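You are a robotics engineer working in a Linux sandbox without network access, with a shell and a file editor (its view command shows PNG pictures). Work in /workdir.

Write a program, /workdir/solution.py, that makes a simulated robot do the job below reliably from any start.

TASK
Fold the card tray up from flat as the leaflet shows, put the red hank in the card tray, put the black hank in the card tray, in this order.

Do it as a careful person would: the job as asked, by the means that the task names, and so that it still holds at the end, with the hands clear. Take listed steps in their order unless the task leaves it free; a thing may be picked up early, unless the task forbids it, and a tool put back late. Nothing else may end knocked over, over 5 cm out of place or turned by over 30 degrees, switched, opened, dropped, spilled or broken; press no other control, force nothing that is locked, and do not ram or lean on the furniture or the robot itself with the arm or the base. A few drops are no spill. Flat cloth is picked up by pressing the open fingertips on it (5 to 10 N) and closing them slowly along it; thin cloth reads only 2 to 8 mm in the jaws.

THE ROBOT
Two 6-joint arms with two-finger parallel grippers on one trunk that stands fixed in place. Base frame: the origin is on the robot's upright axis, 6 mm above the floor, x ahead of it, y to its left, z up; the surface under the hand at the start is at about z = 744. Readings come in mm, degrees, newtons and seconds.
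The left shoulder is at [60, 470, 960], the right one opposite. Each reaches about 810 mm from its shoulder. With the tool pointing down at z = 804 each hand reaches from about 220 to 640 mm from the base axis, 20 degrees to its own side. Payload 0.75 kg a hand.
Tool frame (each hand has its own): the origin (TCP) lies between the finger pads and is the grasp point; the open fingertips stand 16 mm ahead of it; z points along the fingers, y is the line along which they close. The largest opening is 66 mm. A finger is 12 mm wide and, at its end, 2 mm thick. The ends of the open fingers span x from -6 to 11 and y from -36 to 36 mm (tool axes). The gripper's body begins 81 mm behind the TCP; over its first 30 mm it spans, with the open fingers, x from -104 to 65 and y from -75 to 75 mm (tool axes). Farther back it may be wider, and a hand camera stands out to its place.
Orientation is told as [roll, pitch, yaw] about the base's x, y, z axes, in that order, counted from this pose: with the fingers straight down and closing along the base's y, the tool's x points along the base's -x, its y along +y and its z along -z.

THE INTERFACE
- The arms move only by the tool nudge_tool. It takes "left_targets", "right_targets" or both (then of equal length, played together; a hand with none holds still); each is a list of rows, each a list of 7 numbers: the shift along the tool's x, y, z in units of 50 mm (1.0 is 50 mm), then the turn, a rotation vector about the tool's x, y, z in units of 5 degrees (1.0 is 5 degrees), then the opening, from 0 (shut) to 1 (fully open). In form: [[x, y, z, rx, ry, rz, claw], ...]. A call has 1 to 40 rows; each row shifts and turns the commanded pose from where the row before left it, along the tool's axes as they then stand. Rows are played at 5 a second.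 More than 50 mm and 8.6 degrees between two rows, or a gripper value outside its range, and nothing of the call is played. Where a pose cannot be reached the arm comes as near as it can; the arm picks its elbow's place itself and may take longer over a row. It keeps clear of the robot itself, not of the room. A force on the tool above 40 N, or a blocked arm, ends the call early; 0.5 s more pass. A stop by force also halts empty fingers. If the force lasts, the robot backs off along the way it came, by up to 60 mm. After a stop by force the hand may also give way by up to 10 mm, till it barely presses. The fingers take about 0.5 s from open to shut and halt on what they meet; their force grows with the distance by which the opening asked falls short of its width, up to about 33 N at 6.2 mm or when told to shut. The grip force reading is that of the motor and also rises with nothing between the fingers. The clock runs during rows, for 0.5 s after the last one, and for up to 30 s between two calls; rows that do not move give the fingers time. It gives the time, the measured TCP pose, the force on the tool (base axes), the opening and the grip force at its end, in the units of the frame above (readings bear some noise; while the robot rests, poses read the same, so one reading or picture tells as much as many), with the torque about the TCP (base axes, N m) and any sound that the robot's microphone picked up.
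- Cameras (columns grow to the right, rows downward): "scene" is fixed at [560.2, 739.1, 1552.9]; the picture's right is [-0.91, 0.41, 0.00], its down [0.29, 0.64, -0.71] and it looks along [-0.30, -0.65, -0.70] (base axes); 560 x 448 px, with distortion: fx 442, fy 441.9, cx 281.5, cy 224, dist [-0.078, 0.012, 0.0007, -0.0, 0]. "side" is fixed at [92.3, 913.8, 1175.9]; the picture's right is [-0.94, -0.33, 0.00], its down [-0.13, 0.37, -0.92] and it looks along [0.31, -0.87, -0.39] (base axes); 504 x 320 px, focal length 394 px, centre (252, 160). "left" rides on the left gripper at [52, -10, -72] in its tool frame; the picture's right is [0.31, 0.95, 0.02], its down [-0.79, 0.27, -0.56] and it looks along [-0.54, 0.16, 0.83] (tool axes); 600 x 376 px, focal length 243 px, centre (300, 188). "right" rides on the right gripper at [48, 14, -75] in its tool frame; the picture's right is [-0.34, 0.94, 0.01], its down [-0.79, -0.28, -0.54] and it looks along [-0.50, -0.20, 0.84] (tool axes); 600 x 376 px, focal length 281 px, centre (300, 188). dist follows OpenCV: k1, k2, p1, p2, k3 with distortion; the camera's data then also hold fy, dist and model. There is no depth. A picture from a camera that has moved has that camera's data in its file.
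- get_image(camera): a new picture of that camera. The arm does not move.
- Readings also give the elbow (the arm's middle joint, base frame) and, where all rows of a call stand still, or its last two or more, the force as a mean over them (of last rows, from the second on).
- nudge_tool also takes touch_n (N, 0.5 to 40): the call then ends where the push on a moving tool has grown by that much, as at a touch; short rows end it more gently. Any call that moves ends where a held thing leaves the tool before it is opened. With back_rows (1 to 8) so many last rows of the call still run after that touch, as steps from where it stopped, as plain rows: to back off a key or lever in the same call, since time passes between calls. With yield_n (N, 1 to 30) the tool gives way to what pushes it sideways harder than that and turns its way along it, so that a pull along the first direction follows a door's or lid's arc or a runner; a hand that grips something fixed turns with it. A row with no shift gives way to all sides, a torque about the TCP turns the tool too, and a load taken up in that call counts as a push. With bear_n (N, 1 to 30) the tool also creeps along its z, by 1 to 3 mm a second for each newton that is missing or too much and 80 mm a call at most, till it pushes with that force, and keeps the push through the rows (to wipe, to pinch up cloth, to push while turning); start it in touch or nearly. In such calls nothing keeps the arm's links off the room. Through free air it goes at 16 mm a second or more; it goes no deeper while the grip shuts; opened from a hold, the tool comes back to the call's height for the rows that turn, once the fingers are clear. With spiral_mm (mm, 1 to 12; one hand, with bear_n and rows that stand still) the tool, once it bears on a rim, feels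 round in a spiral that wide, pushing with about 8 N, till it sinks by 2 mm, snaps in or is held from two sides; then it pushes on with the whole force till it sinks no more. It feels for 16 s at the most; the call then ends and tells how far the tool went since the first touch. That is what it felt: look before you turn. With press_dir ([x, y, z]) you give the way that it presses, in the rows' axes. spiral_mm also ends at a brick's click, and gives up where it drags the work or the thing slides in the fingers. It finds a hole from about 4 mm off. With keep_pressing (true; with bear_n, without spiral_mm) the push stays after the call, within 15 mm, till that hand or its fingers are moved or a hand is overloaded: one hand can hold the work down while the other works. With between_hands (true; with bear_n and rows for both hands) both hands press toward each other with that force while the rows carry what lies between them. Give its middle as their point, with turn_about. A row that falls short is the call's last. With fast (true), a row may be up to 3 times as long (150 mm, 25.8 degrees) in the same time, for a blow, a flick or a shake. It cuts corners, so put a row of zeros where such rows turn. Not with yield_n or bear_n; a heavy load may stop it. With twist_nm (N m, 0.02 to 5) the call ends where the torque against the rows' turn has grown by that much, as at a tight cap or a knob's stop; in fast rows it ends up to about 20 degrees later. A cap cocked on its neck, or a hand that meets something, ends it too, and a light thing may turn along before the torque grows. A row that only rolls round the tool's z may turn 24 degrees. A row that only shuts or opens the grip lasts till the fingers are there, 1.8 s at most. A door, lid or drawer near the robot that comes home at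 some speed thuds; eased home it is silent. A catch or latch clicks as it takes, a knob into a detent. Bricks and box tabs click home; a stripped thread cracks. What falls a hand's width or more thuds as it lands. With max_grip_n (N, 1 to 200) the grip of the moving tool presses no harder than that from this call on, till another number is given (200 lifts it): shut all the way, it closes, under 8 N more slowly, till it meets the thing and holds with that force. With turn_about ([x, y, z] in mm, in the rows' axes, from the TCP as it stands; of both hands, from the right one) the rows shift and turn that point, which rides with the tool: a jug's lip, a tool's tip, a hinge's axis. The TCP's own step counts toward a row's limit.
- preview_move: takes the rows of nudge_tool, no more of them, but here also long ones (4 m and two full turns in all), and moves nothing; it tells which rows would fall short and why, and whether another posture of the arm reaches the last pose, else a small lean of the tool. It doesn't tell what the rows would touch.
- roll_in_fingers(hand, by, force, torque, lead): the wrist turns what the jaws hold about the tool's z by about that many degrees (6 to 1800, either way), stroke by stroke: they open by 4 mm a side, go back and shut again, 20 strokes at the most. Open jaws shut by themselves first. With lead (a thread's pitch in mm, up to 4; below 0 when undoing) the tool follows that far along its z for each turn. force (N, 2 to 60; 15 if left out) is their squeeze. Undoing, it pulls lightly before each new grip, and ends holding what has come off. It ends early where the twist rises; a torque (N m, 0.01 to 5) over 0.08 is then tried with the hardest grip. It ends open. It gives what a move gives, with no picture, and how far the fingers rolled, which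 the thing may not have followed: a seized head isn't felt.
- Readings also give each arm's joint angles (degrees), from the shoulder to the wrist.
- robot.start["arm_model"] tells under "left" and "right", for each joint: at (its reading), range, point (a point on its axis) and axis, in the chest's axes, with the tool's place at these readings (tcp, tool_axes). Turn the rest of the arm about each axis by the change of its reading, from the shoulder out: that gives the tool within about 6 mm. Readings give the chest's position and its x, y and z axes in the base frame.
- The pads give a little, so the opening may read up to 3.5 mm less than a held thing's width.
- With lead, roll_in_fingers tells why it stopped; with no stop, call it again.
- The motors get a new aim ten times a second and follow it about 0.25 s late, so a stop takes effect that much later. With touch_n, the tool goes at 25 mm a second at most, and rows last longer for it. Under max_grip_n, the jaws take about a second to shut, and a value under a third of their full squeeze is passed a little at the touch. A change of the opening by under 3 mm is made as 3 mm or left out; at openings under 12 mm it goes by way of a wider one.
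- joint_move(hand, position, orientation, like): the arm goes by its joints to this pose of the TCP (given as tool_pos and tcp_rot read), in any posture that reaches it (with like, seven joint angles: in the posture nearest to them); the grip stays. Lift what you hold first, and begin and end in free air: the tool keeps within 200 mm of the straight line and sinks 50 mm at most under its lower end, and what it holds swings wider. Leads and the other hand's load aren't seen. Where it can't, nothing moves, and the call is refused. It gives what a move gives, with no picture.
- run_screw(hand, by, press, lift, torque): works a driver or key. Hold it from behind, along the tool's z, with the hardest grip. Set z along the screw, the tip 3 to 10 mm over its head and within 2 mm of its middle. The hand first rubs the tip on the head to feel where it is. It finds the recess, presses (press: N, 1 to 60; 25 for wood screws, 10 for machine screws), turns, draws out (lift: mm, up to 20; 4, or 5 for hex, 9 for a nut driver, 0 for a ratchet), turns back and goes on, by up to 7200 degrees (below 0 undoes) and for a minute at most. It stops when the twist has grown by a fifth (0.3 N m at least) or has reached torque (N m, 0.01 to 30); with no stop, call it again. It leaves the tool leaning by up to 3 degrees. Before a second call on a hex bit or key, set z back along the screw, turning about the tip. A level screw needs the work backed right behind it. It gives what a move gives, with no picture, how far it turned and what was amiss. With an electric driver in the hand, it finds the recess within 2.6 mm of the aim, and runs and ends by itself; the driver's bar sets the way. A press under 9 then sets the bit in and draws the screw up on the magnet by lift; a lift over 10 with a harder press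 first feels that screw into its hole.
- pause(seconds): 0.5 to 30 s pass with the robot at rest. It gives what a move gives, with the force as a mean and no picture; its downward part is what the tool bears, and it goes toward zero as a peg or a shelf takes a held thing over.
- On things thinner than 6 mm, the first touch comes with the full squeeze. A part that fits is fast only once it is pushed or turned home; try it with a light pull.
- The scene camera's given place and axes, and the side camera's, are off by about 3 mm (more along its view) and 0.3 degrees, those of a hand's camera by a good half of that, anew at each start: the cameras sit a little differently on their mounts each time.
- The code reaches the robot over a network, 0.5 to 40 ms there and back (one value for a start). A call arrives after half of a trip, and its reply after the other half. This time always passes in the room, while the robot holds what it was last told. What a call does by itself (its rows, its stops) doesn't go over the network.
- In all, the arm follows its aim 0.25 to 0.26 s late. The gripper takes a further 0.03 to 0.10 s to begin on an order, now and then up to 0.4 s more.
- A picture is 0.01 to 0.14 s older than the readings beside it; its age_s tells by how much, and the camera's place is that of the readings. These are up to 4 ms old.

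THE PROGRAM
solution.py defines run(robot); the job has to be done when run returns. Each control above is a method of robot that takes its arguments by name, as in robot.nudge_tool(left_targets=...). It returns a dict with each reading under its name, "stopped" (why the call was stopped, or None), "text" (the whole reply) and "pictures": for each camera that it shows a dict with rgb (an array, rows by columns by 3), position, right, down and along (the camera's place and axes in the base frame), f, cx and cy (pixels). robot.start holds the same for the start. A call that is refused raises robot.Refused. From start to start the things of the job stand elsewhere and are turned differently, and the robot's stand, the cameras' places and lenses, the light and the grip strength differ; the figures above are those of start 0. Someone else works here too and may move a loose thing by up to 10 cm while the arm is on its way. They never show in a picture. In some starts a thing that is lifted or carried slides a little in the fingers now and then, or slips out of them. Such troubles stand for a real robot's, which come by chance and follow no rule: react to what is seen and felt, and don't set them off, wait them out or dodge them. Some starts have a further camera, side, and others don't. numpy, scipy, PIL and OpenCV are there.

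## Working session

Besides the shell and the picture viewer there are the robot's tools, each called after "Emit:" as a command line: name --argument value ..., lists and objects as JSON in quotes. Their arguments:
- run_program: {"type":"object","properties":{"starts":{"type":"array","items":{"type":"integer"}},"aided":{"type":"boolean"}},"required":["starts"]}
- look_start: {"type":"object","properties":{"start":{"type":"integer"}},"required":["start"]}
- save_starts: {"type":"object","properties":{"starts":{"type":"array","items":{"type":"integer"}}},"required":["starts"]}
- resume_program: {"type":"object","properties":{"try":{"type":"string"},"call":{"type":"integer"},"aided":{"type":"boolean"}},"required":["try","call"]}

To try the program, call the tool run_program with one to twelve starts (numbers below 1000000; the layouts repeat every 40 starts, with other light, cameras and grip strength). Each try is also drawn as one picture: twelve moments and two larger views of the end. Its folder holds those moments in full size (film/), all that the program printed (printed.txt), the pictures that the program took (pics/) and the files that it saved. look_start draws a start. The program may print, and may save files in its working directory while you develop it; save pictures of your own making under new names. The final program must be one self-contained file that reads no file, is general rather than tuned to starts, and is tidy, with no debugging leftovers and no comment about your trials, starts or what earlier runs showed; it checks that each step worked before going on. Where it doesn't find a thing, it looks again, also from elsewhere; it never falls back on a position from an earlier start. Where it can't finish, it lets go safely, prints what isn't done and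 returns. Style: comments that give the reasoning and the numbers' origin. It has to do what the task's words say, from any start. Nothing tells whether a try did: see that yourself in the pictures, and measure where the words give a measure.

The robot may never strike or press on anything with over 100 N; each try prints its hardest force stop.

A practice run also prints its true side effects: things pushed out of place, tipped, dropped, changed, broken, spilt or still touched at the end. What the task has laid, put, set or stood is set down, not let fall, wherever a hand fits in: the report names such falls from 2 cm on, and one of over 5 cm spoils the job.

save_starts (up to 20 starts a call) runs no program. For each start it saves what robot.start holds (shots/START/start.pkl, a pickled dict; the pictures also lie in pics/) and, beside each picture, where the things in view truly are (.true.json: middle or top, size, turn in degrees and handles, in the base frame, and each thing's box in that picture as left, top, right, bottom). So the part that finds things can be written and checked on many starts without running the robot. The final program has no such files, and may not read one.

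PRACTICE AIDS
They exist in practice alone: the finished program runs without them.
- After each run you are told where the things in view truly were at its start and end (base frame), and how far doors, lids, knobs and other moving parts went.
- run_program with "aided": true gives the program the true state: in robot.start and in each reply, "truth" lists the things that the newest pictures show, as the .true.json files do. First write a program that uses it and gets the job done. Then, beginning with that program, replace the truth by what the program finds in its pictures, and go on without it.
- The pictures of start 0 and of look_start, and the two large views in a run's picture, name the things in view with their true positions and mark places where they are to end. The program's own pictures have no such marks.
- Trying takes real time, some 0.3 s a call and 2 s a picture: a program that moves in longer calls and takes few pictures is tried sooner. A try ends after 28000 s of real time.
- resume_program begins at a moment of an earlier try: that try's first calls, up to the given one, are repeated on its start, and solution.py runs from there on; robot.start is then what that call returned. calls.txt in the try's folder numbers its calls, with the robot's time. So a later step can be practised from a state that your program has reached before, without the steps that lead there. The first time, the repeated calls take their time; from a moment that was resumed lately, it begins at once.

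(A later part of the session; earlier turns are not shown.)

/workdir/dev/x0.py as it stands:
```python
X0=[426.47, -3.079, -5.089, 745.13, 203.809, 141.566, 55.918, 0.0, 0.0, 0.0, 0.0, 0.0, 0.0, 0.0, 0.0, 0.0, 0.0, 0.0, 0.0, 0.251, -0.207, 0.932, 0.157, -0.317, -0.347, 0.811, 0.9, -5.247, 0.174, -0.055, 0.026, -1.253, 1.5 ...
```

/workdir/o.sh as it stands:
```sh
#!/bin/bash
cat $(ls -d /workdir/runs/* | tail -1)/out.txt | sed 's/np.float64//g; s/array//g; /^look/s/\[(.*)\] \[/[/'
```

```bash
cd /workdir && bash o.sh | sed 's/Rt37 Ri5//'
```

```text
('pinch', 1.9) 7 [-72.  -34.4  33.2] [-2. -3.  1.] F87 B78 lf76 lb80  | 385,6,746 y1 t0
rolled 8 [-58.  -34.6  69.9] [-4. -4.  1.] F88 B78 lf76 lb80  | 388,6,765 y1 t15
under 11 [-41.6 202.6  11.8] [-1.  2.  1.] F88 B78 lf76 lb80  | 388,6,765 y1 t15
down 13 [-71.5 -35.8  33.4] [3. 6. 9.] F86 B78 lf76 lb80 Lo7 Lt4 Li3  | 386,4,746 y1 t0
wedged 14 [-42.4 166.9  43.6] [-1.  3. -3.] F85 B78 lf77 lb80 Lo29 Lt9 Li7  | 386,4,746 y1 t0
out 16 [-47.8 230.1  35.3] [ 1. -1. -3.] F86 B78 lf76 lb80 Lo12  | 386,4,746 y1 t0
look 20 [384.81, 6.06, 1.26] [15, 34, 5, 4] F86 B78 lf76 lb80 Lo12  | 386,4,746 y1 t0
((-100.918), 14, 40, 6) 23 [-11.1 211.3  13.8] [-4.  6.  2.] F86 B78 lf76 lb80 Lo11  | 386,3,746 y0 t0
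((-65.918), 28, 40, 12) 24 [-12.7 161.1  36.6] [-1.  2. -2.] F87 B78 lf76 lb80 Lo21 Lt18 Li29  | 388,-5,746 y-2 t0
(-45, 48, 40, 36) 25 [-13.1 152.4  44.4] [ 1.  3. -2.] F86 B78 lf77 lb80 Lo27 Lt21 Li31  | 388,-5,746 y-2 t0
(-20, (59.918), 40, 40) 26 [-14.2 122.1  61.6] [ 2.  2. -2.] F86 B77 lf86 lb81 Lo62 Lt14 Li20  | 388,-5,746 y-2 t0
(0, (67.918), 40, 40) 27 [-18.9  99.   67. ] [-2.  4.  2.] F86 B76 lf89 lb88 Lo83 Lt13 Li19  | 388,-5,746 y-2 t0
(28, (65.918), 40, 40) 28 [-11.8  78.9  66.3] [-5. 11.  6.] F86 B76 lf114 lb95 Lo92 Lt32 Li28  | 391,-8,746 y-4 t0
(-1.5, (38.918), 25, 38, -1) 31 [ -9.8 101.3  46.1] [-3.  9. 10.] F86 B76 lf133 lb98 Lo92 Lt43 Li41  | 391,-8,746 y-4 t0
(-1.5, (36.918), 10, 34, -1) 32 [-9.7 95.3 46.7] [ 0.  3. 17.] F86 B77 lf115 lb94 Lo91 Lt30 Li80  | 391,-8,746 y-4 t0
(-1.5, (33.918), 0, 27, -1) 33 [-9.6 89.2 52.3] [ 3. -1. 27.] F87 B78 lf115 lb94 Lo91 Lt32 Li79  | 391,-8,746 y-4 t0
   >> 34 ['stopped in row 4 (left hand): the force on the tool passed its limit at 47 N (the readings are from after the stop); the commanded pose is now the measured one']
Traceback (most recent call last):
  File "solution.py", line 618, in run
    try: go(spy)
         ~~^^^^^
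  File "solution.py", line 734, in go
    if e.x[16]+e.x[17]/2>9: fold_end(e,1); e.look()
                            ~~~~~~~~^^^^^
  File "solution.py", line 705, in fold_end
    s.move({h:[at(*p)]},8); s.show(p,h,-end*(p[4] if len(p)>4 else 1))
    ~~~~~~^^^^^^^^^^^^^^^^
  File "solution.py", line 634, in move
    r=Hands.move(s,paths,step,**k)
  File "solution.py", line 494, in move
    stopped = self.send(commands, **options)
  File "solution.py", line 630, in send
    if r and 'force on the tool passed' in r: raise Failed(r)
                                              ^^^^^^^^^^^^^^^
<run_path>.Failed: stopped in row 4 (left hand): the force on the tool passed its limit at 47 N (the readings are from after the stop); the commanded pose is now the measured one
```

```bash
cd /workdir && ls && wc -l src/*.py dev/*.py && cat mk.sh o.sh
```

```text
dev
mk.sh
o.sh
pics
runs
shots
solution.py
src
start0
tmp
view.py
  106 src/a_base.py
   76 src/b_model.py
  210 src/c_vision.py
  139 src/d_motion.py
   54 src/e_look.py
   36 dev/dbg.py
   27 dev/e1.py
   31 dev/e2.py
   11 dev/e3.py
   34 dev/e4.py
   24 dev/e5.py
   18 dev/e6.py
    4 dev/head.py
   40 dev/kin0.py
   83 dev/lib0.py
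   24 dev/off.py
  108 dev/p0.py
   56 dev/vis0.py
    1 dev/x0.py
   22 dev/x1.py
   19 dev/x2.py
   13 dev/x3.py
   21 dev/x4.py
    8 dev/x5.py
   22 dev/x6.py
    9 dev/x7.py
    5 dev/x8.py
   22 dev/x9.py
 1223 total
#!/bin/bash
cd /workdir; cat src/*.py dev/dbg.py dev/x0.py dev/p0.py dev/$1.py > solution.py
#!/bin/bash
cat $(ls -d /workdir/runs/* | tail -1)/out.txt | sed 's/np.float64//g; s/array//g; /^look/s/\[(.*)\] \[/[/'
```

```bash
cd /workdir && cat src/a_base.py src/b_model.py
```

```text
import re

import cv2
import numpy as np
from scipy.ndimage import map_coordinates
from scipy.spatial.transform import Rotation


class Failed(Exception):
    """A step could not be done."""


# ---------------------------------------------------------------- geometry (mm, degrees)

def vec(*a):
    return np.array(a, float)


def unit(v):
    return v / np.maximum(np.linalg.norm(v, axis=-1, keepdims=True), 1e-9)


def sin(a):
    return np.sin(np.radians(a))


def cos(a):
    return np.cos(np.radians(a))


def rot_x(a):
    c, s = cos(a), sin(a)
    return np.array([[1, 0, 0], [0, c, -s], [0, s, c]])


def rot_y(a):
    c, s = cos(a), sin(a)
    return np.array([[c, 0, s], [0, 1, 0], [-s, 0, c]])


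def rot_z(a):
    c, s = cos(a), sin(a)
    return np.array([[c, -s, 0], [s, c, 0], [0, 0, 1]])


def rot(turn):
    return cv2.Rodrigues(np.radians(turn))[0]


def turn_of(R):
    return Rotation.from_matrix(R).as_rotvec(degrees=True)


UP = vec(0, 0, 1)
DOWNWARD = np.diag([-1.0, 1, -1])  # the tool's axes at roll = pitch = yaw = 0


# ---------------------------------------------------------------- the arms

SIDE = {'left': 1, 'right': -1}
# Link lengths as robot.start["arm_model"] gives them; the upper arm is cranked.
UPPER_ARM, FOREARM, HAND = vec(59.55, 0, 300), 300.0, 199.74
FLANGE = np.array([[0, 0, 1.0], [0, 1, 0], [-1, 0, 0]])
JOINT_MIN, JOINT_MAX = vec(-175, -104, 2, -175, -105, -175), vec(175, 70, 178, 175, 126, 175)


def shoulder(hand):
    return vec(60, 470 * SIDE[hand], 960)


def forward(hand, q):
    """The tool's place and axes at joint angles q. The left arm's rolls count mirrored."""
    m = -SIDE[hand]
    upper = rot_z(m * q[0]) @ rot_y(q[1])
    fore = upper @ rot_y(q[2] - 90)
    last = fore @ rot_x(m * q[3]) @ rot_y(q[4]) @ rot_x(m * q[5])
    return shoulder(hand) + upper @ UPPER_ARM + fore[:, 0] * FOREARM + last[:, 0] * HAND, last @ FLANGE


def inverse(hand, p, R):
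    """The joint angles, elbow up, for a tool pose; None if it is too far."""
    m = -SIDE[hand]
    d = p - R[:, 2] * HAND - shoulder(hand)
    span, upper = np.linalg.norm(d), np.linalg.norm(UPPER_ARM)
    if span > upper + FOREARM - 1:
        return None
    yaw, rise = np.degrees([np.arctan2(d[1], d[0]), np.arcsin(d[2] / span)])
    at_shoulder, at_wrist = (np.degrees(np.arccos((a * a + span ** 2 - b * b) / (2 * a * span)))
                             for a, b in ((upper, FOREARM), (FOREARM, upper)))
    lift = 90 - rise - at_shoulder - np.degrees(np.arctan2(UPPER_ARM[0], UPPER_ARM[2]))
    pitch = at_wrist - rise
    M = (rot_z(yaw) @ rot_y(pitch)).T @ R @ FLANGE.T
    roll, bend, spin = np.degrees([np.arctan2(M[1, 0], -M[2, 0]), np.arccos(np.clip(M[0, 0], -1, 1)),
                                   np.arctan2(M[0, 1], M[0, 2])])
    return vec(m * yaw, lift, pitch - lift + 90, m * roll, bend, m * spin)


def read_pose(reply, hand):
    R = Rotation.from_euler('xyz', reply[hand + '_tcp_rot'], degrees=True).as_matrix()
    return np.array(reply[hand + '_tool_pos'], float), R @ DOWNWARD


def read_joints(reply, hand):
    return np.delete(np.array(reply[hand + '_joint angles'], float), 2)  # the third is always 0


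# ---------------------------------------------------------------- the model of tray, cameras and arms
# All that is estimated lies in one vector x. Tray axes: X across the tray, away from the robot, Y along
# it to the left, Z up, from the table under the middle of its floor. `side` is -1 for the long wall
# next to the robot and 1 for the far one; `end` is 1 for the left end and -1 for the right one.

SIGNS = (-1, 1)
PLACE, TABLE, SIZE = [0, 1, 2], [3], [4, 5, 6]  # x, y, yaw; table height; length, width, wall height
WALL = {-1: 7, 1: 8}  # crease angles, 0 when flat
EAR = {(-1, -1): 9, (-1, 1): 10, (1, -1): 11, (1, 1): 12}
OUTER, TOP, INNER = {-1: 13, 1: 16}, {-1: 14, 1: 17}, {-1: 15, 1: 18}
FLOOR = 6  # panels go by the index of their crease; the floor has none
MOUNT = {name: list(range(19 + 6 * i, 25 + 6 * i)) for i, name in enumerate(('scene', 'side', 'left', 'right'))}
ZERO = {'left': list(range(43, 49)), 'right': list(range(49, 55))}  # true joint angles less their readings
UNKNOWNS = 55

CARD = 3.0  # thickness
PLY = 3.4  # outer wall, ear and inner wall come to lie this far apart


def blank(x):
    """Each panel of the flat blank as (index, parent, point on its crease, the crease's axis, outline).

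    The cut's proportions are measured on rectified close views of the blank. Outlines run anticlockwise.
    """
    length, width, height = x[SIZE]
    l, w = length / 2, width / 2
    root, tip = l - PLY, l - PLY + 0.47 * width
    top, hem = l + height, l + 2 * height + PLY

    def strip(y0, y1, w0, w1):
        return [(-w0, y0), (w0, y0), (w1, y1), (-w1, y1)]

    def mirrored(outline, side, end):
        return (np.array(outline) * (side, end))[::side * end]

    panels = [(FLOOR, None, None, None, np.array(strip(-l, l, w, w)))]
    for side in SIGNS:
        outline = [(w, -root), (w + height, -root), (w + height, root), (w, root)]
        panels.append((WALL[side], FLOOR, (side * w, 0), (0, -side), mirrored(outline, side, 1)))
        for end in SIGNS:
            outline = [(w + 2.5, root), (w + height - 2, root), (w + height - 4, tip - 26),
                       (w + height - 17, tip), (w + 7.5, tip), (w + 3.5, tip - 4)]
            panels.append((EAR[side, end], WALL[side], (0, end * root), (end, 0), mirrored(outline, side, end)))
    for end in SIGNS:
        for index, parent, outline in ((OUTER[end], FLOOR, strip(l, top, w + 1.5, w + 1.5)),
                                       (TOP[end], OUTER[end], strip(top, top + 2 * PLY, w - 2.5, w - 2.5)),
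                                       (INNER[end], TOP[end], strip(top + 2 * PLY, hem, w - 2.5, w - 3.5))):
            panels.append((index, parent, (0, end * outline[0][1]), (end, 0), mirrored(outline, 1, end)))
        for side in SIGNS:
            tab = np.array(strip(hem, hem + CARD, 0.093 * width, 0.085 * width)) + (0.275 * width, 0)
            panels.append((('tab', side, end), INNER[end], None, None, mirrored(tab, side, end)))
    return panels


def folded(x):
    """The panels in the base frame: index -> (corners of the mid-plane, normal of the side that began on top)."""
    frames = {FLOOR: (rot_z(x[2]), vec(x[0], x[1], x[3] + CARD / 2))}
    out = {}
    for index, parent, point, axis, outline in blank(x):
        R, t = frames[parent or FLOOR]
        if axis:
            fold = rot_x(axis[0] * x[index]) if axis[0] else rot_y(axis[1] * x[index])
            point = vec(*point, 0)
            R, t = frames[index] = R @ fold, t + R @ (point - fold @ point)
        out[index] = outline @ R[:, :2].T + t, R[:, 2]
    return out


def to_base(x, *p):
    return rot_z(x[2]) @ np.ravel(p) + x[[0, 1, 3]]


def to_tray(x, p):
    return (p - x[[0, 1, 3]]) @ rot_z(x[2])
```

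```bash
cd /workdir && cat src/c_vision.py
```

```text
# ---------------------------------------------------------------- pictures

class Shot:
    """One picture, sorted into card (1), grey table (-1) and anything else (0)."""

    def __init__(self, name, picture, reply, palettes):
        self.name = name
        self.position = np.array(picture['position'], float)
        self.axes = np.array([picture[k] for k in ('right', 'down', 'along')], float).T
        self.focal = vec(picture['f'], picture.get('fy', picture['f']))
        self.centre = vec(picture['cx'], picture['cy']) - 0.5
        self.dist = picture.get('dist')
        self.joints = read_joints(reply, name) if name in SIDE else None
        self.tool = read_pose(reply, name) if name in SIDE else None
        rgb = cv2.GaussianBlur(np.asarray(picture['rgb'], np.float32), (0, 0), 0.7)
        self.size = np.array(rgb.shape[1::-1])
        self.light = rgb.mean(2) / np.percentile(rgb.mean(2), 90)
        # Ratios of colours do not change with shade. A camera's cast is taken from all its pictures: the table
        # and the card are the two commonest values of red over blue that lie 0.25 to 0.55 (as a log) apart.
        r, g, b = np.log(rgb + 6).transpose(2, 0, 1)
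        warm, green, lit = r - b, g - (r + b) / 2, self.light > 0.5
        counts = palettes[name] = palettes.get(name, 0) + np.histogram(warm[lit], 150, (-0.4, 1.1))[0]
        counts = np.convolve(counts, np.hanning(7), 'same')
        apart = np.arange(150) - np.arange(150)[:, None]
        pairs = np.outer(counts, counts) * ((apart > 22) & (apart < 58))
        grey, brown = np.array(np.unravel_index(pairs.argmax(), pairs.shape)) / 100 - 0.395
        self.warm = (warm - grey) / (brown - grey)
        self.green = green - np.median(green[lit & (abs(self.warm) < 0.3)] if (lit & (abs(self.warm) < 0.3)).any() else 0)
        kind = np.clip(2 * self.warm - 1, -1, 1)
        # The robot is under 0.3 of the table's brightness. Card in shade is as dark, but keeps its colour.
        sure = np.clip((self.light - np.where(kind > 0, 0.15, 0.33)) / 0.08, 0, 1)
        self.card = (kind * sure * (abs(self.green - 0.04) < 0.2) * (self.warm < 2.2)).astype(np.float32)

    def camera(self, x):
        """Where the camera truly was, by the mount's and the joints' errors in x."""
        mount = x[MOUNT[self.name]]
        position, axes = self.position + self.axes @ mount[:3], self.axes @ rot(mount[3:])
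        if self.joints is None:
            return position, axes
        (p0, R0), (p1, R1) = forward(self.name, self.joints), forward(self.name, self.joints + x[ZERO[self.name]])
        return p1 + R1 @ R0.T @ (position - p0), R1 @ R0.T @ axes

    def project(self, camera, points):
        d = (points - camera[0]) @ camera[1]
        uv = d[..., :2] / np.maximum(d[..., 2:], 1)
        if self.dist is not None:
            k1, k2, p1, p2, k3 = self.dist
            u, v = uv[..., 0], uv[..., 1]
            r2 = np.minimum(u * u + v * v, 1.5)
            k = 1 + r2 * (k1 + r2 * (k2 + r2 * k3))
            uv = np.stack([u * k + 2 * p1 * u * v + p2 * (r2 + 2 * u * u),
                           v * k + 2 * p2 * u * v + p1 * (r2 + 2 * v * v)], -1)
        return self.centre + self.focal * uv

    def shape(self, camera, panels):
        """The picture that the panels would make: 1 on card, -1 beside it."""
        mask = np.zeros(self.size[::-1] * 2, np.uint8)
        for corners, normal in panels.values():
            solid = np.r_[corners + normal * CARD / 2, corners - normal * CARD / 2]
            depth = (solid - camera[0]) @ camera[1][:, 2] - 10
            front, back = depth > 0, depth <= 0
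            if front.any():  # what lies behind the lens is cut off
                share = (depth[front, None] / (depth[front, None] - depth[back]))[..., None]
                cut = solid[front, None] + share * (solid[back] - solid[front, None])
                uv = self.project(camera, np.r_[solid[front], cut.reshape(-1, 3)])
                hull = cv2.convexHull(np.round((uv * 2 + 0.5) * 4).astype(np.int32))
                cv2.fillConvexPoly(mask, hull, 200, shift=2)
        return cv2.resize(mask, None, fx=0.5, fy=0.5, interpolation=cv2.INTER_AREA) / 100.0 - 1


def sample(image, uv):
    return map_coordinates(image, [uv[..., 1], uv[..., 0]], order=1)


def corner_table(panels):
    """All corners in one array, with their panels' normals."""
    return (np.concatenate([c for c, _ in panels.values()]),
            np.concatenate([np.broadcast_to(n, c.shape) for c, n in panels.values()]))


def match_outline(shot, x, reach):
    """Seek the model's outline in a picture, up to `reach` pixels across it.

    Gives a function of (x, corner table) for the misses in pixels, and how many points had card on both
    sides or table on both sides.
    """
    camera, panels = shot.camera(x), folded(x)
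    corners, normals = corner_table(panels)
    sizes = np.cumsum([0] + [len(c) for c, _ in panels.values()])
    following = np.concatenate([np.roll(np.arange(a, b), -1) for a, b in zip(sizes, sizes[1:])])
    counts = (np.linalg.norm(corners[following] - corners, axis=1) / 6).astype(int)
    first = np.repeat(np.arange(len(corners)), counts)
    share = np.concatenate([(np.arange(n) + 0.5) / max(n, 1) for n in counts])[:, None]
    first, share = np.r_[first, first], np.r_[share, share]  # either side of an edge may face the table
    second = following[first]
    points, along = corners[first] + share * (corners[second] - corners[first]), corners[second] - corners[first]
    uv = shot.project(camera, points)
    across = unit(shot.project(camera, points + unit(along)) - uv)[:, ::-1] * (1, -1)
    across[len(across) // 2:] *= -1
    face = np.sign(((shot.project(camera, points + normals[first]) - uv) * across).sum(1))[:, None] * CARD / 2
    uv = shot.project(camera, points + face * normals[first])
    shape = shot.shape(camera, panels)
    keep = ((sample(shape, uv + 1.5 * across) < -0.8) & (sample(shape, uv + 4 * across) < -0.8)
            & ((points - camera[0]) @ camera[1][:, 2] > 20) & (sample(shape, uv - across) > 0))
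    first, second, share, face, uv, across = (a[keep] for a in (first, second, share, face, uv, across))

    half = int(np.clip(reach / 2, 5, 14))  # the window on each side, in half pixels
    steps = np.arange(-2 * reach - half, 2 * reach + half + 1) / 2
    line = sample(shot.card, uv[:, None] + steps[:, None] * across[:, None])
    windows = np.lib.stride_tricks.sliding_window_view(line, 2 * half + 1, axis=1)
    inside, outside = windows[..., :half].mean(2), -windows[..., half + 1:].mean(2)
    score, steps, rows = inside + outside, steps[half:-half], np.arange(len(uv))
    best = np.clip((score - 0.3 * abs(steps) / reach).argmax(1), 1, len(steps) - 2) if len(uv) else rows
    before, at, after = (score[rows, best + k] for k in (-1, 0, 1))
    shift = steps[best] + np.clip((before - after) / np.minimum(before - 2 * at + after, -1e-6), -2, 2) / 4
    found = (inside[rows, best] > 0.3) & (outside[rows, best] > 0.3) & (abs(shift) < reach - 0.4)
    wrong = int((~found & (inside[:, 2 * reach] * outside[:, 2 * reach] < -0.4)).sum())
    first, second, share, face, across = (a[found] for a in (first, second, share, face, across))
    goal = (uv[found] * across).sum(1) + shift[found]

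    def misses(x, table):
        corners, normals = table
        points = corners[first] + share * (corners[second] - corners[first]) + face * normals[first]
        return (shot.project(shot.camera(x), points) * across).sum(1) - goal

    return misses, wrong


def match_fingers(shot, x, reach):
    """The same for the open fingertips, which tie a hand's camera to its tool."""
    # The three edges that bound a fingertip as its camera sees it (tool axes), from many pictures.
    edges = np.array([[(8.1, 35.9, 16), (12.15, 44.5, -4)], [(-1.55, 33.2, 16), (8.1, 33.2, 16)],
                      [(-1.55, 33.2, 16), (-8.7, 35.2, -4)]])
    edges = np.r_[edges, edges * (1, -1, 1)].repeat(6, 0)
    along = edges[:, 1] - edges[:, 0]
    points = edges[:, 0] + np.tile(np.linspace(0.2, 0.8, 6), 6)[:, None] * along
    p, R = shot.tool

    def seen(x, points):
        mount = x[MOUNT[shot.name]]
        return shot.project((shot.position + shot.axes @ mount[:3], shot.axes @ rot(mount[3:])), points @ R.T + p)

    uv = seen(x, points)
    across = unit(seen(x, points + unit(along)) - uv)[:, ::-1] * (1, -1)
    middle = vec(5, 0, 0) + np.sign(points) * (0, 38, 0)
    across *= np.sign(((uv - seen(x, middle)) * across).sum(1))[:, None]
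    steps = np.arange(-4 * reach - 4, 4 * reach + 5) / 4
    line = sample(shot.light, uv[:, None] + steps[:, None] * across[:, None])
    rise = (line[:, 8:] - line[:, :-8]) * (line[:, :-8] < 0.5)
    found = rise.max(1) > 0.15
    goal = (uv * across).sum(1) + steps[4:-4][rise.argmax(1)]
    return (lambda x, table: 3 * ((seen(x, points) * across).sum(1) - goal)[found]), 0


def refine(x, prior, spread, matchers, reaches):
    """Fit the unknowns that have a spread to the pictures, seeking ever nearer. Gives x, hits and misses."""
    x, free = x.copy(), np.flatnonzero(spread)
    nudges = np.eye(UNKNOWNS)[free] * 0.01
    for reach in reaches:
        matches = [match(shot, x, reach) for match, shot in matchers]
        scale = max(0.7, reach / 5)

        def misses(y, index=None):
            table = corner_table(folded(y))
            return [m(y, table) if index is None or index < MOUNT['scene'][0]
                    or index in MOUNT[shot.name] + ZERO.get(shot.name, []) else None
                    for (m, _), (_, shot) in zip(matches, matchers)]

        parts = misses(x)
        miss = np.concatenate(parts)
        J = np.array([np.concatenate([0 * a if b is None else (b - a) / 0.01 for a, b in zip(parts, misses(x + d, i))])
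                      for i, d in zip(free, nudges)]).T
        step, stiff = np.zeros(len(free)), np.diag(spread[free] ** -2.0)
        for _ in range(6):  # points along one edge err together, so each counts for a ninth
            weight = 1 / (scale ** 2 + (miss + J @ step) ** 2) / 9
            information = J.T @ (J * weight[:, None]) + stiff
            step = np.linalg.solve(information, stiff @ (prior - x)[free] - J.T @ (weight * miss))
        x[free] += step
    doubt = np.zeros(UNKNOWNS)
    doubt[free] = np.sqrt(np.diag(np.linalg.inv(information)))
    return x, misses(x), [wrong for _, wrong in matches], doubt


def from_above(shot, x, image, z, cell):
    """A picture's values laid on the level z: x from 100 to 750 down the rows, y from -700 to 700."""
    grid = np.stack(np.meshgrid(np.arange(100, 750, cell), np.arange(-700, 700, cell), [z], indexing='ij'), -1)[:, :, 0]
    camera = shot.camera(x)
    return sample(image, shot.project(camera, grid)) * ((grid - camera[0]) @ camera[1][:, 2] > 20), grid


def find_blank(shots, x):
    """The place, turn and rough size of the flat blank: its cut is tried everywhere on the table."""
    cell, best = 5, (0, x)
    view = sum(from_above(shot, x, shot.card, x[3] + CARD, cell)[0] for shot in shots)
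    view = cv2.copyMakeBorder(np.clip(view, -1, 1).astype(np.float32), *[64] * 4, cv2.BORDER_CONSTANT)
    for scale in (0.92, 1.0, 1.08):
        for yaw in range(-90, 90, 4):
            y = x.copy()
            y[PLACE], y[SIZE] = (0, 0, yaw), x[SIZE] * scale
            cut = np.zeros((129, 129), np.uint8)
            for corners, _ in folded(y).values():
                cv2.fillConvexPoly(cut, np.round(corners[:, 1::-1] / cell + 64).astype(np.int32), 1)
            kernel = 2.0 * cut - cv2.dilate(cut, np.ones((9, 9)))
            fit = cv2.matchTemplate(view, kernel.astype(np.float32), cv2.TM_CCORR) / abs(kernel).sum()
            if fit.max() > best[0]:
                y[:2] = np.array(np.unravel_index(fit.argmax(), fit.shape)) * cell + (100, -700)
                best = fit.max(), y
    return best
```

```bash
cd /workdir && cat src/d_motion.py src/e_look.py
```

```text
# ---------------------------------------------------------------- moving the hands

FULL_GAP = 66.0
# In free air a joint stops this far short of its command (friction), and lies this far off it (weight).
SLACK, SAG = vec(0.1, 0.75, 0.5, 0.08, 0.3, 0.27), vec(0, 0.35, -0.1, 0, 0.1, 0)
STIFFNESS = vec(43, 265, 227, 50, 70, 10) * 1000  # N mm a radian, from how far pushes deflect the joints


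def jacobian(hand, q):
    return np.array([forward(hand, q + d)[0] - forward(hand, q - d)[0] for d in np.eye(6)]).T / np.radians(2)


def fingertip(finger=0, gap=0.0):
    """The end of the finger on the tool's +y (1) or -y (-1) side, or the point between them, in tool axes."""
    return vec(3.3, finger * gap / 2, 16)


def leaning(spin, x=0.0, y=0.0):
    """Tool axes: straight down, turned by spin, then tipped so that the fingers point toward +x and +y."""
    return rot_x(y) @ rot_y(-x) @ rot_z(spin) @ DOWNWARD


def placed(tip, R, gap, finger=0):
    """The hand's pose (TCP, axes, opening) that puts a fingertip at a place."""
    return tip - R @ fingertip(finger, gap), R, gap


def shifted(pose, by):
    return pose[0] + by, pose[1], pose[2]


class Hands:
    """Moves the hands to true poses, making up for the joints' zero errors and friction."""

    def __init__(self, robot):
        self.robot, self.reply = robot, robot.start
        self.x = np.zeros(UNKNOWNS)
        self.command = {h: read_pose(self.reply, h) for h in SIDE}
        self.gap = {h: float(np.clip(self.reply[h + '_finger_gap'], 0, FULL_GAP)) for h in SIDE}
        self.heading = {h: np.zeros(6) for h in SIDE}  # the way that each joint last turned

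    def pose(self, hand):
        (p, R), q = read_pose(self.reply, hand), read_joints(self.reply, hand)
        (p0, R0), (p1, R1) = forward(hand, q), forward(hand, q + self.x[ZERO[hand]])
        return p + p1 - p0, R1 @ R0.T @ R, self.gap[hand]

    def tip(self, hand, finger=0):
        p, R, gap = self.pose(hand)
        return p + R @ fingertip(finger, gap)

    def rest(self, hand):
        """The command under which the hand would stay where it is, pressing on nothing."""
        q = read_joints(self.reply, hand)
        p, R = forward(hand, q + SLACK * self.heading[hand] - SAG)
        # Stops and pressing calls shift the robot's command unseen, but seldom turn it.
        if np.linalg.norm(turn_of(R.T @ self.command[hand][1])) < 2.5:
            R = self.command[hand][1]
        return read_pose(self.reply, hand)[0] + p - forward(hand, q)[0], R

    def send(self, commands, **options):
        """Play lists of commanded poses, one row each. Gives why the robot stopped early, or None."""
        count = len(next(iter(commands.values())))
        for start in range(0, count, 40):
            rows = {}
            for hand, poses in commands.items():
                chain = [self.command[hand]] + poses[start:start + 40]
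                rows[hand + '_targets'] = [
                    [float(v) for v in (*(b[0] - a[0]) @ a[1] / 50, *turn_of(a[1].T @ b[1]) / 5,
                                        np.clip(b[2] / FULL_GAP, 0, 1))] for a, b in zip(chain, chain[1:])]
            self.reply = self.robot.nudge_tool(**rows, **options)
            stopped = self.reply['stopped']
            row = re.search(r'row (\d+)', stopped or '')
            self.played = min(count, start + (int(row.group(1)) if row else 40))
            for hand, poses in commands.items():
                self.command[hand], self.gap[hand] = poses[self.played - 1][:2], poses[self.played - 1][2]
            if stopped:
                return stopped
        return None

    def move(self, paths, step=20.0, **options):
        """Move hands through their lists of poses, by `step` mm a row at most."""
        chains = {hand: [self.pose(hand)] for hand in paths}
        for goals in zip(*paths.values()):
            legs = [(chain, chain[-1], goal, turn_of(chain[-1][1].T @ goal[1]))
                    for chain, goal in zip(chains.values(), goals)]
            rows = 1 + int(max(max(np.linalg.norm(b[0] - a[0]) / step, np.linalg.norm(turn) / 5)
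                               for _, a, b, turn in legs))
            for chain, a, b, turn in legs:
                chain += [(a[0] + t * (b[0] - a[0]), a[1] @ rot(t * turn), a[2] + t * (b[2] - a[2]))
                          for t in np.arange(1, rows + 1) / rows]
        commands, headings = {}, {}
        for hand, chain in chains.items():
            joints = [inverse(hand, p, R) for p, R, _ in chain]
            if any(q is None for q in joints):
                raise Failed(f'a place is out of the {hand} arm\'s reach')
            self.command[hand] = self.rest(hand)
            commands[hand], headings[hand] = [], [self.heading[hand]]
            for before, q, (_, _, gap) in zip(joints, joints[1:], chain[1:]):
                headings[hand].append(np.clip(headings[hand][-1] + (q - before) / 0.1, -1, 1))
                q = q - self.x[ZERO[hand]] + SLACK * headings[hand][-1] - SAG
                commands[hand].append((*forward(hand, q), gap))
        stopped = self.send(commands, **options)
        for hand in paths:
            self.heading[hand] = headings[hand][self.played]
        return stopped

    def give(self, hand):
        """The matrix of how far (mm) the command must lead the hand to push with 1 N: the joints are springs."""
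        J = jacobian(hand, read_joints(self.reply, hand))
        return J / STIFFNESS @ J.T

    def shift(self, hand, steps, **options):
        """Shift the command, one step a row, keeping whatever push it has built up."""
        p, R = self.command[hand]
        return self.send({hand: [(p + d, R, self.gap[hand]) for d in np.cumsum(steps, 0)]}, **options)

    def bear(self, hand, force, steps, **options):
        """Shift while the robot keeps up a force. Its command has to creep the way that the arm gives."""
        way = unit(self.give(hand) @ force)
        return self.shift(hand, steps, bear_n=float(np.clip(force @ way, 1, 30)),
                          press_dir=[float(v) for v in way @ self.command[hand][1]], **options)

    def force(self, hand):
        return np.array(self.reply[hand + '_wrist_force'], float)

    def ease(self, hand):
        """Take the push out of a hand's command."""
        for _ in range(3):
            if np.linalg.norm(self.force(hand)) > 5:
                self.shift(hand, [self.give(hand) @ self.force(hand) * 0.2] * 4)

    def swing(self, hand, start, goal):
        """Poses from one to another along which each joint turns evenly."""
        q0, q1 = inverse(hand, *start[:2]), inverse(hand, *goal[:2])
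        if q0 is None or q1 is None:
            raise Failed(f'a place is out of the {hand} arm\'s reach')
        return [(*forward(hand, q0 + t * (q1 - q0)), goal[2]) for t in np.linspace(0.125, 1, 8)]


# ---------------------------------------------------------------- looking

class Eyes(Hands):
    """Keeps x, the estimate of tray, cameras and arms, up to date."""

    def __init__(self, robot):
        super().__init__(robot)
        self.palettes = {}
        self.fixed = [name for name in ('scene', 'side') if name in robot.start['pictures']]
        for name, picture in robot.start['pictures'].items():
            Shot(name, picture, robot.start, self.palettes)

    def shoot(self, name):
        return Shot(name, self.robot.get_image(camera=name)['pictures'][name], self.reply, self.palettes)

    def park(self):
        """Both hands high and wide, out of the fixed cameras' view of the table's middle."""
        self.move({h: self.swing(h, self.pose(h), (vec(300, 430 * s, 1030), leaning(-45 * s), FULL_GAP))
                   for h, s in SIDE.items()}, 35)

    def survey(self):
        """Find the blank, and calibrate cameras and arms on its outline."""
        guess = np.zeros(UNKNOWNS)
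        guess[TABLE], guess[SIZE] = 747, (215, 145, 57)
        spread = np.zeros(UNKNOWNS)
        spread[PLACE + TABLE + SIZE] = 50, 50, 20, 8, 20, 12, 5
        for name in self.fixed:
            spread[MOUNT[name]] = 3, 3, 6, 0.35, 0.35, 0.35
        for hand in SIDE:
            spread[MOUNT[hand] + ZERO[hand]] = 1.5, 2, 2.5, 0.17, 0.17, 0.17, 1.5, 0.6, 0.6, 3, 2, 2
        self.park()
        shots = [self.shoot(name) for name in self.fixed]
        score, guess = find_blank(shots[:1], guess)
        matchers = [(match_outline, shot) for shot in shots]
        x = refine(guess, guess, spread, matchers, (10, 6, 3))[0]
        for hand, s in SIDE.items():
            home = self.pose(hand)
            for spin, lean_x, lean_y, aim, height in ((90, 10, 10, (-30, 150), 130), (45, 15, 25, (0, 20), 170),
                                                      (0, 10, 15, (-90, 30), 130), (135, 5, 25, (20, 80), 130),
                                                      (90, 5, 42, (0, 90), 100), (90, 0, 20, (-30, -20), 110)):
                R = leaning(-s * spin, lean_x, -s * lean_y)
                tip = to_base(x, aim[0], s * aim[1], 0) + R[:, 2] * height / R[2, 2]
                tip[0] = np.clip(tip[0], 290, 400)
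                while inverse(hand, tip + vec(10, -10 * s, 0), R) is None:
                    tip[1] += 10 * s
                self.move({hand: self.swing(hand, self.pose(hand), placed(tip, R, FULL_GAP))}, 35)
                shots.append(self.shoot(hand))
                matchers.append((match_outline, shots[-1]))
            matchers += [(match_fingers, shot) for shot in shots[-2:]]
            self.move({hand: self.swing(hand, self.pose(hand), home)}, 35)
        self.x, misses, wrong, _ = refine(x, guess, spread, matchers, (40, 25, 15, 8, 5, 3, 3))
        return shots, misses, wrong
```

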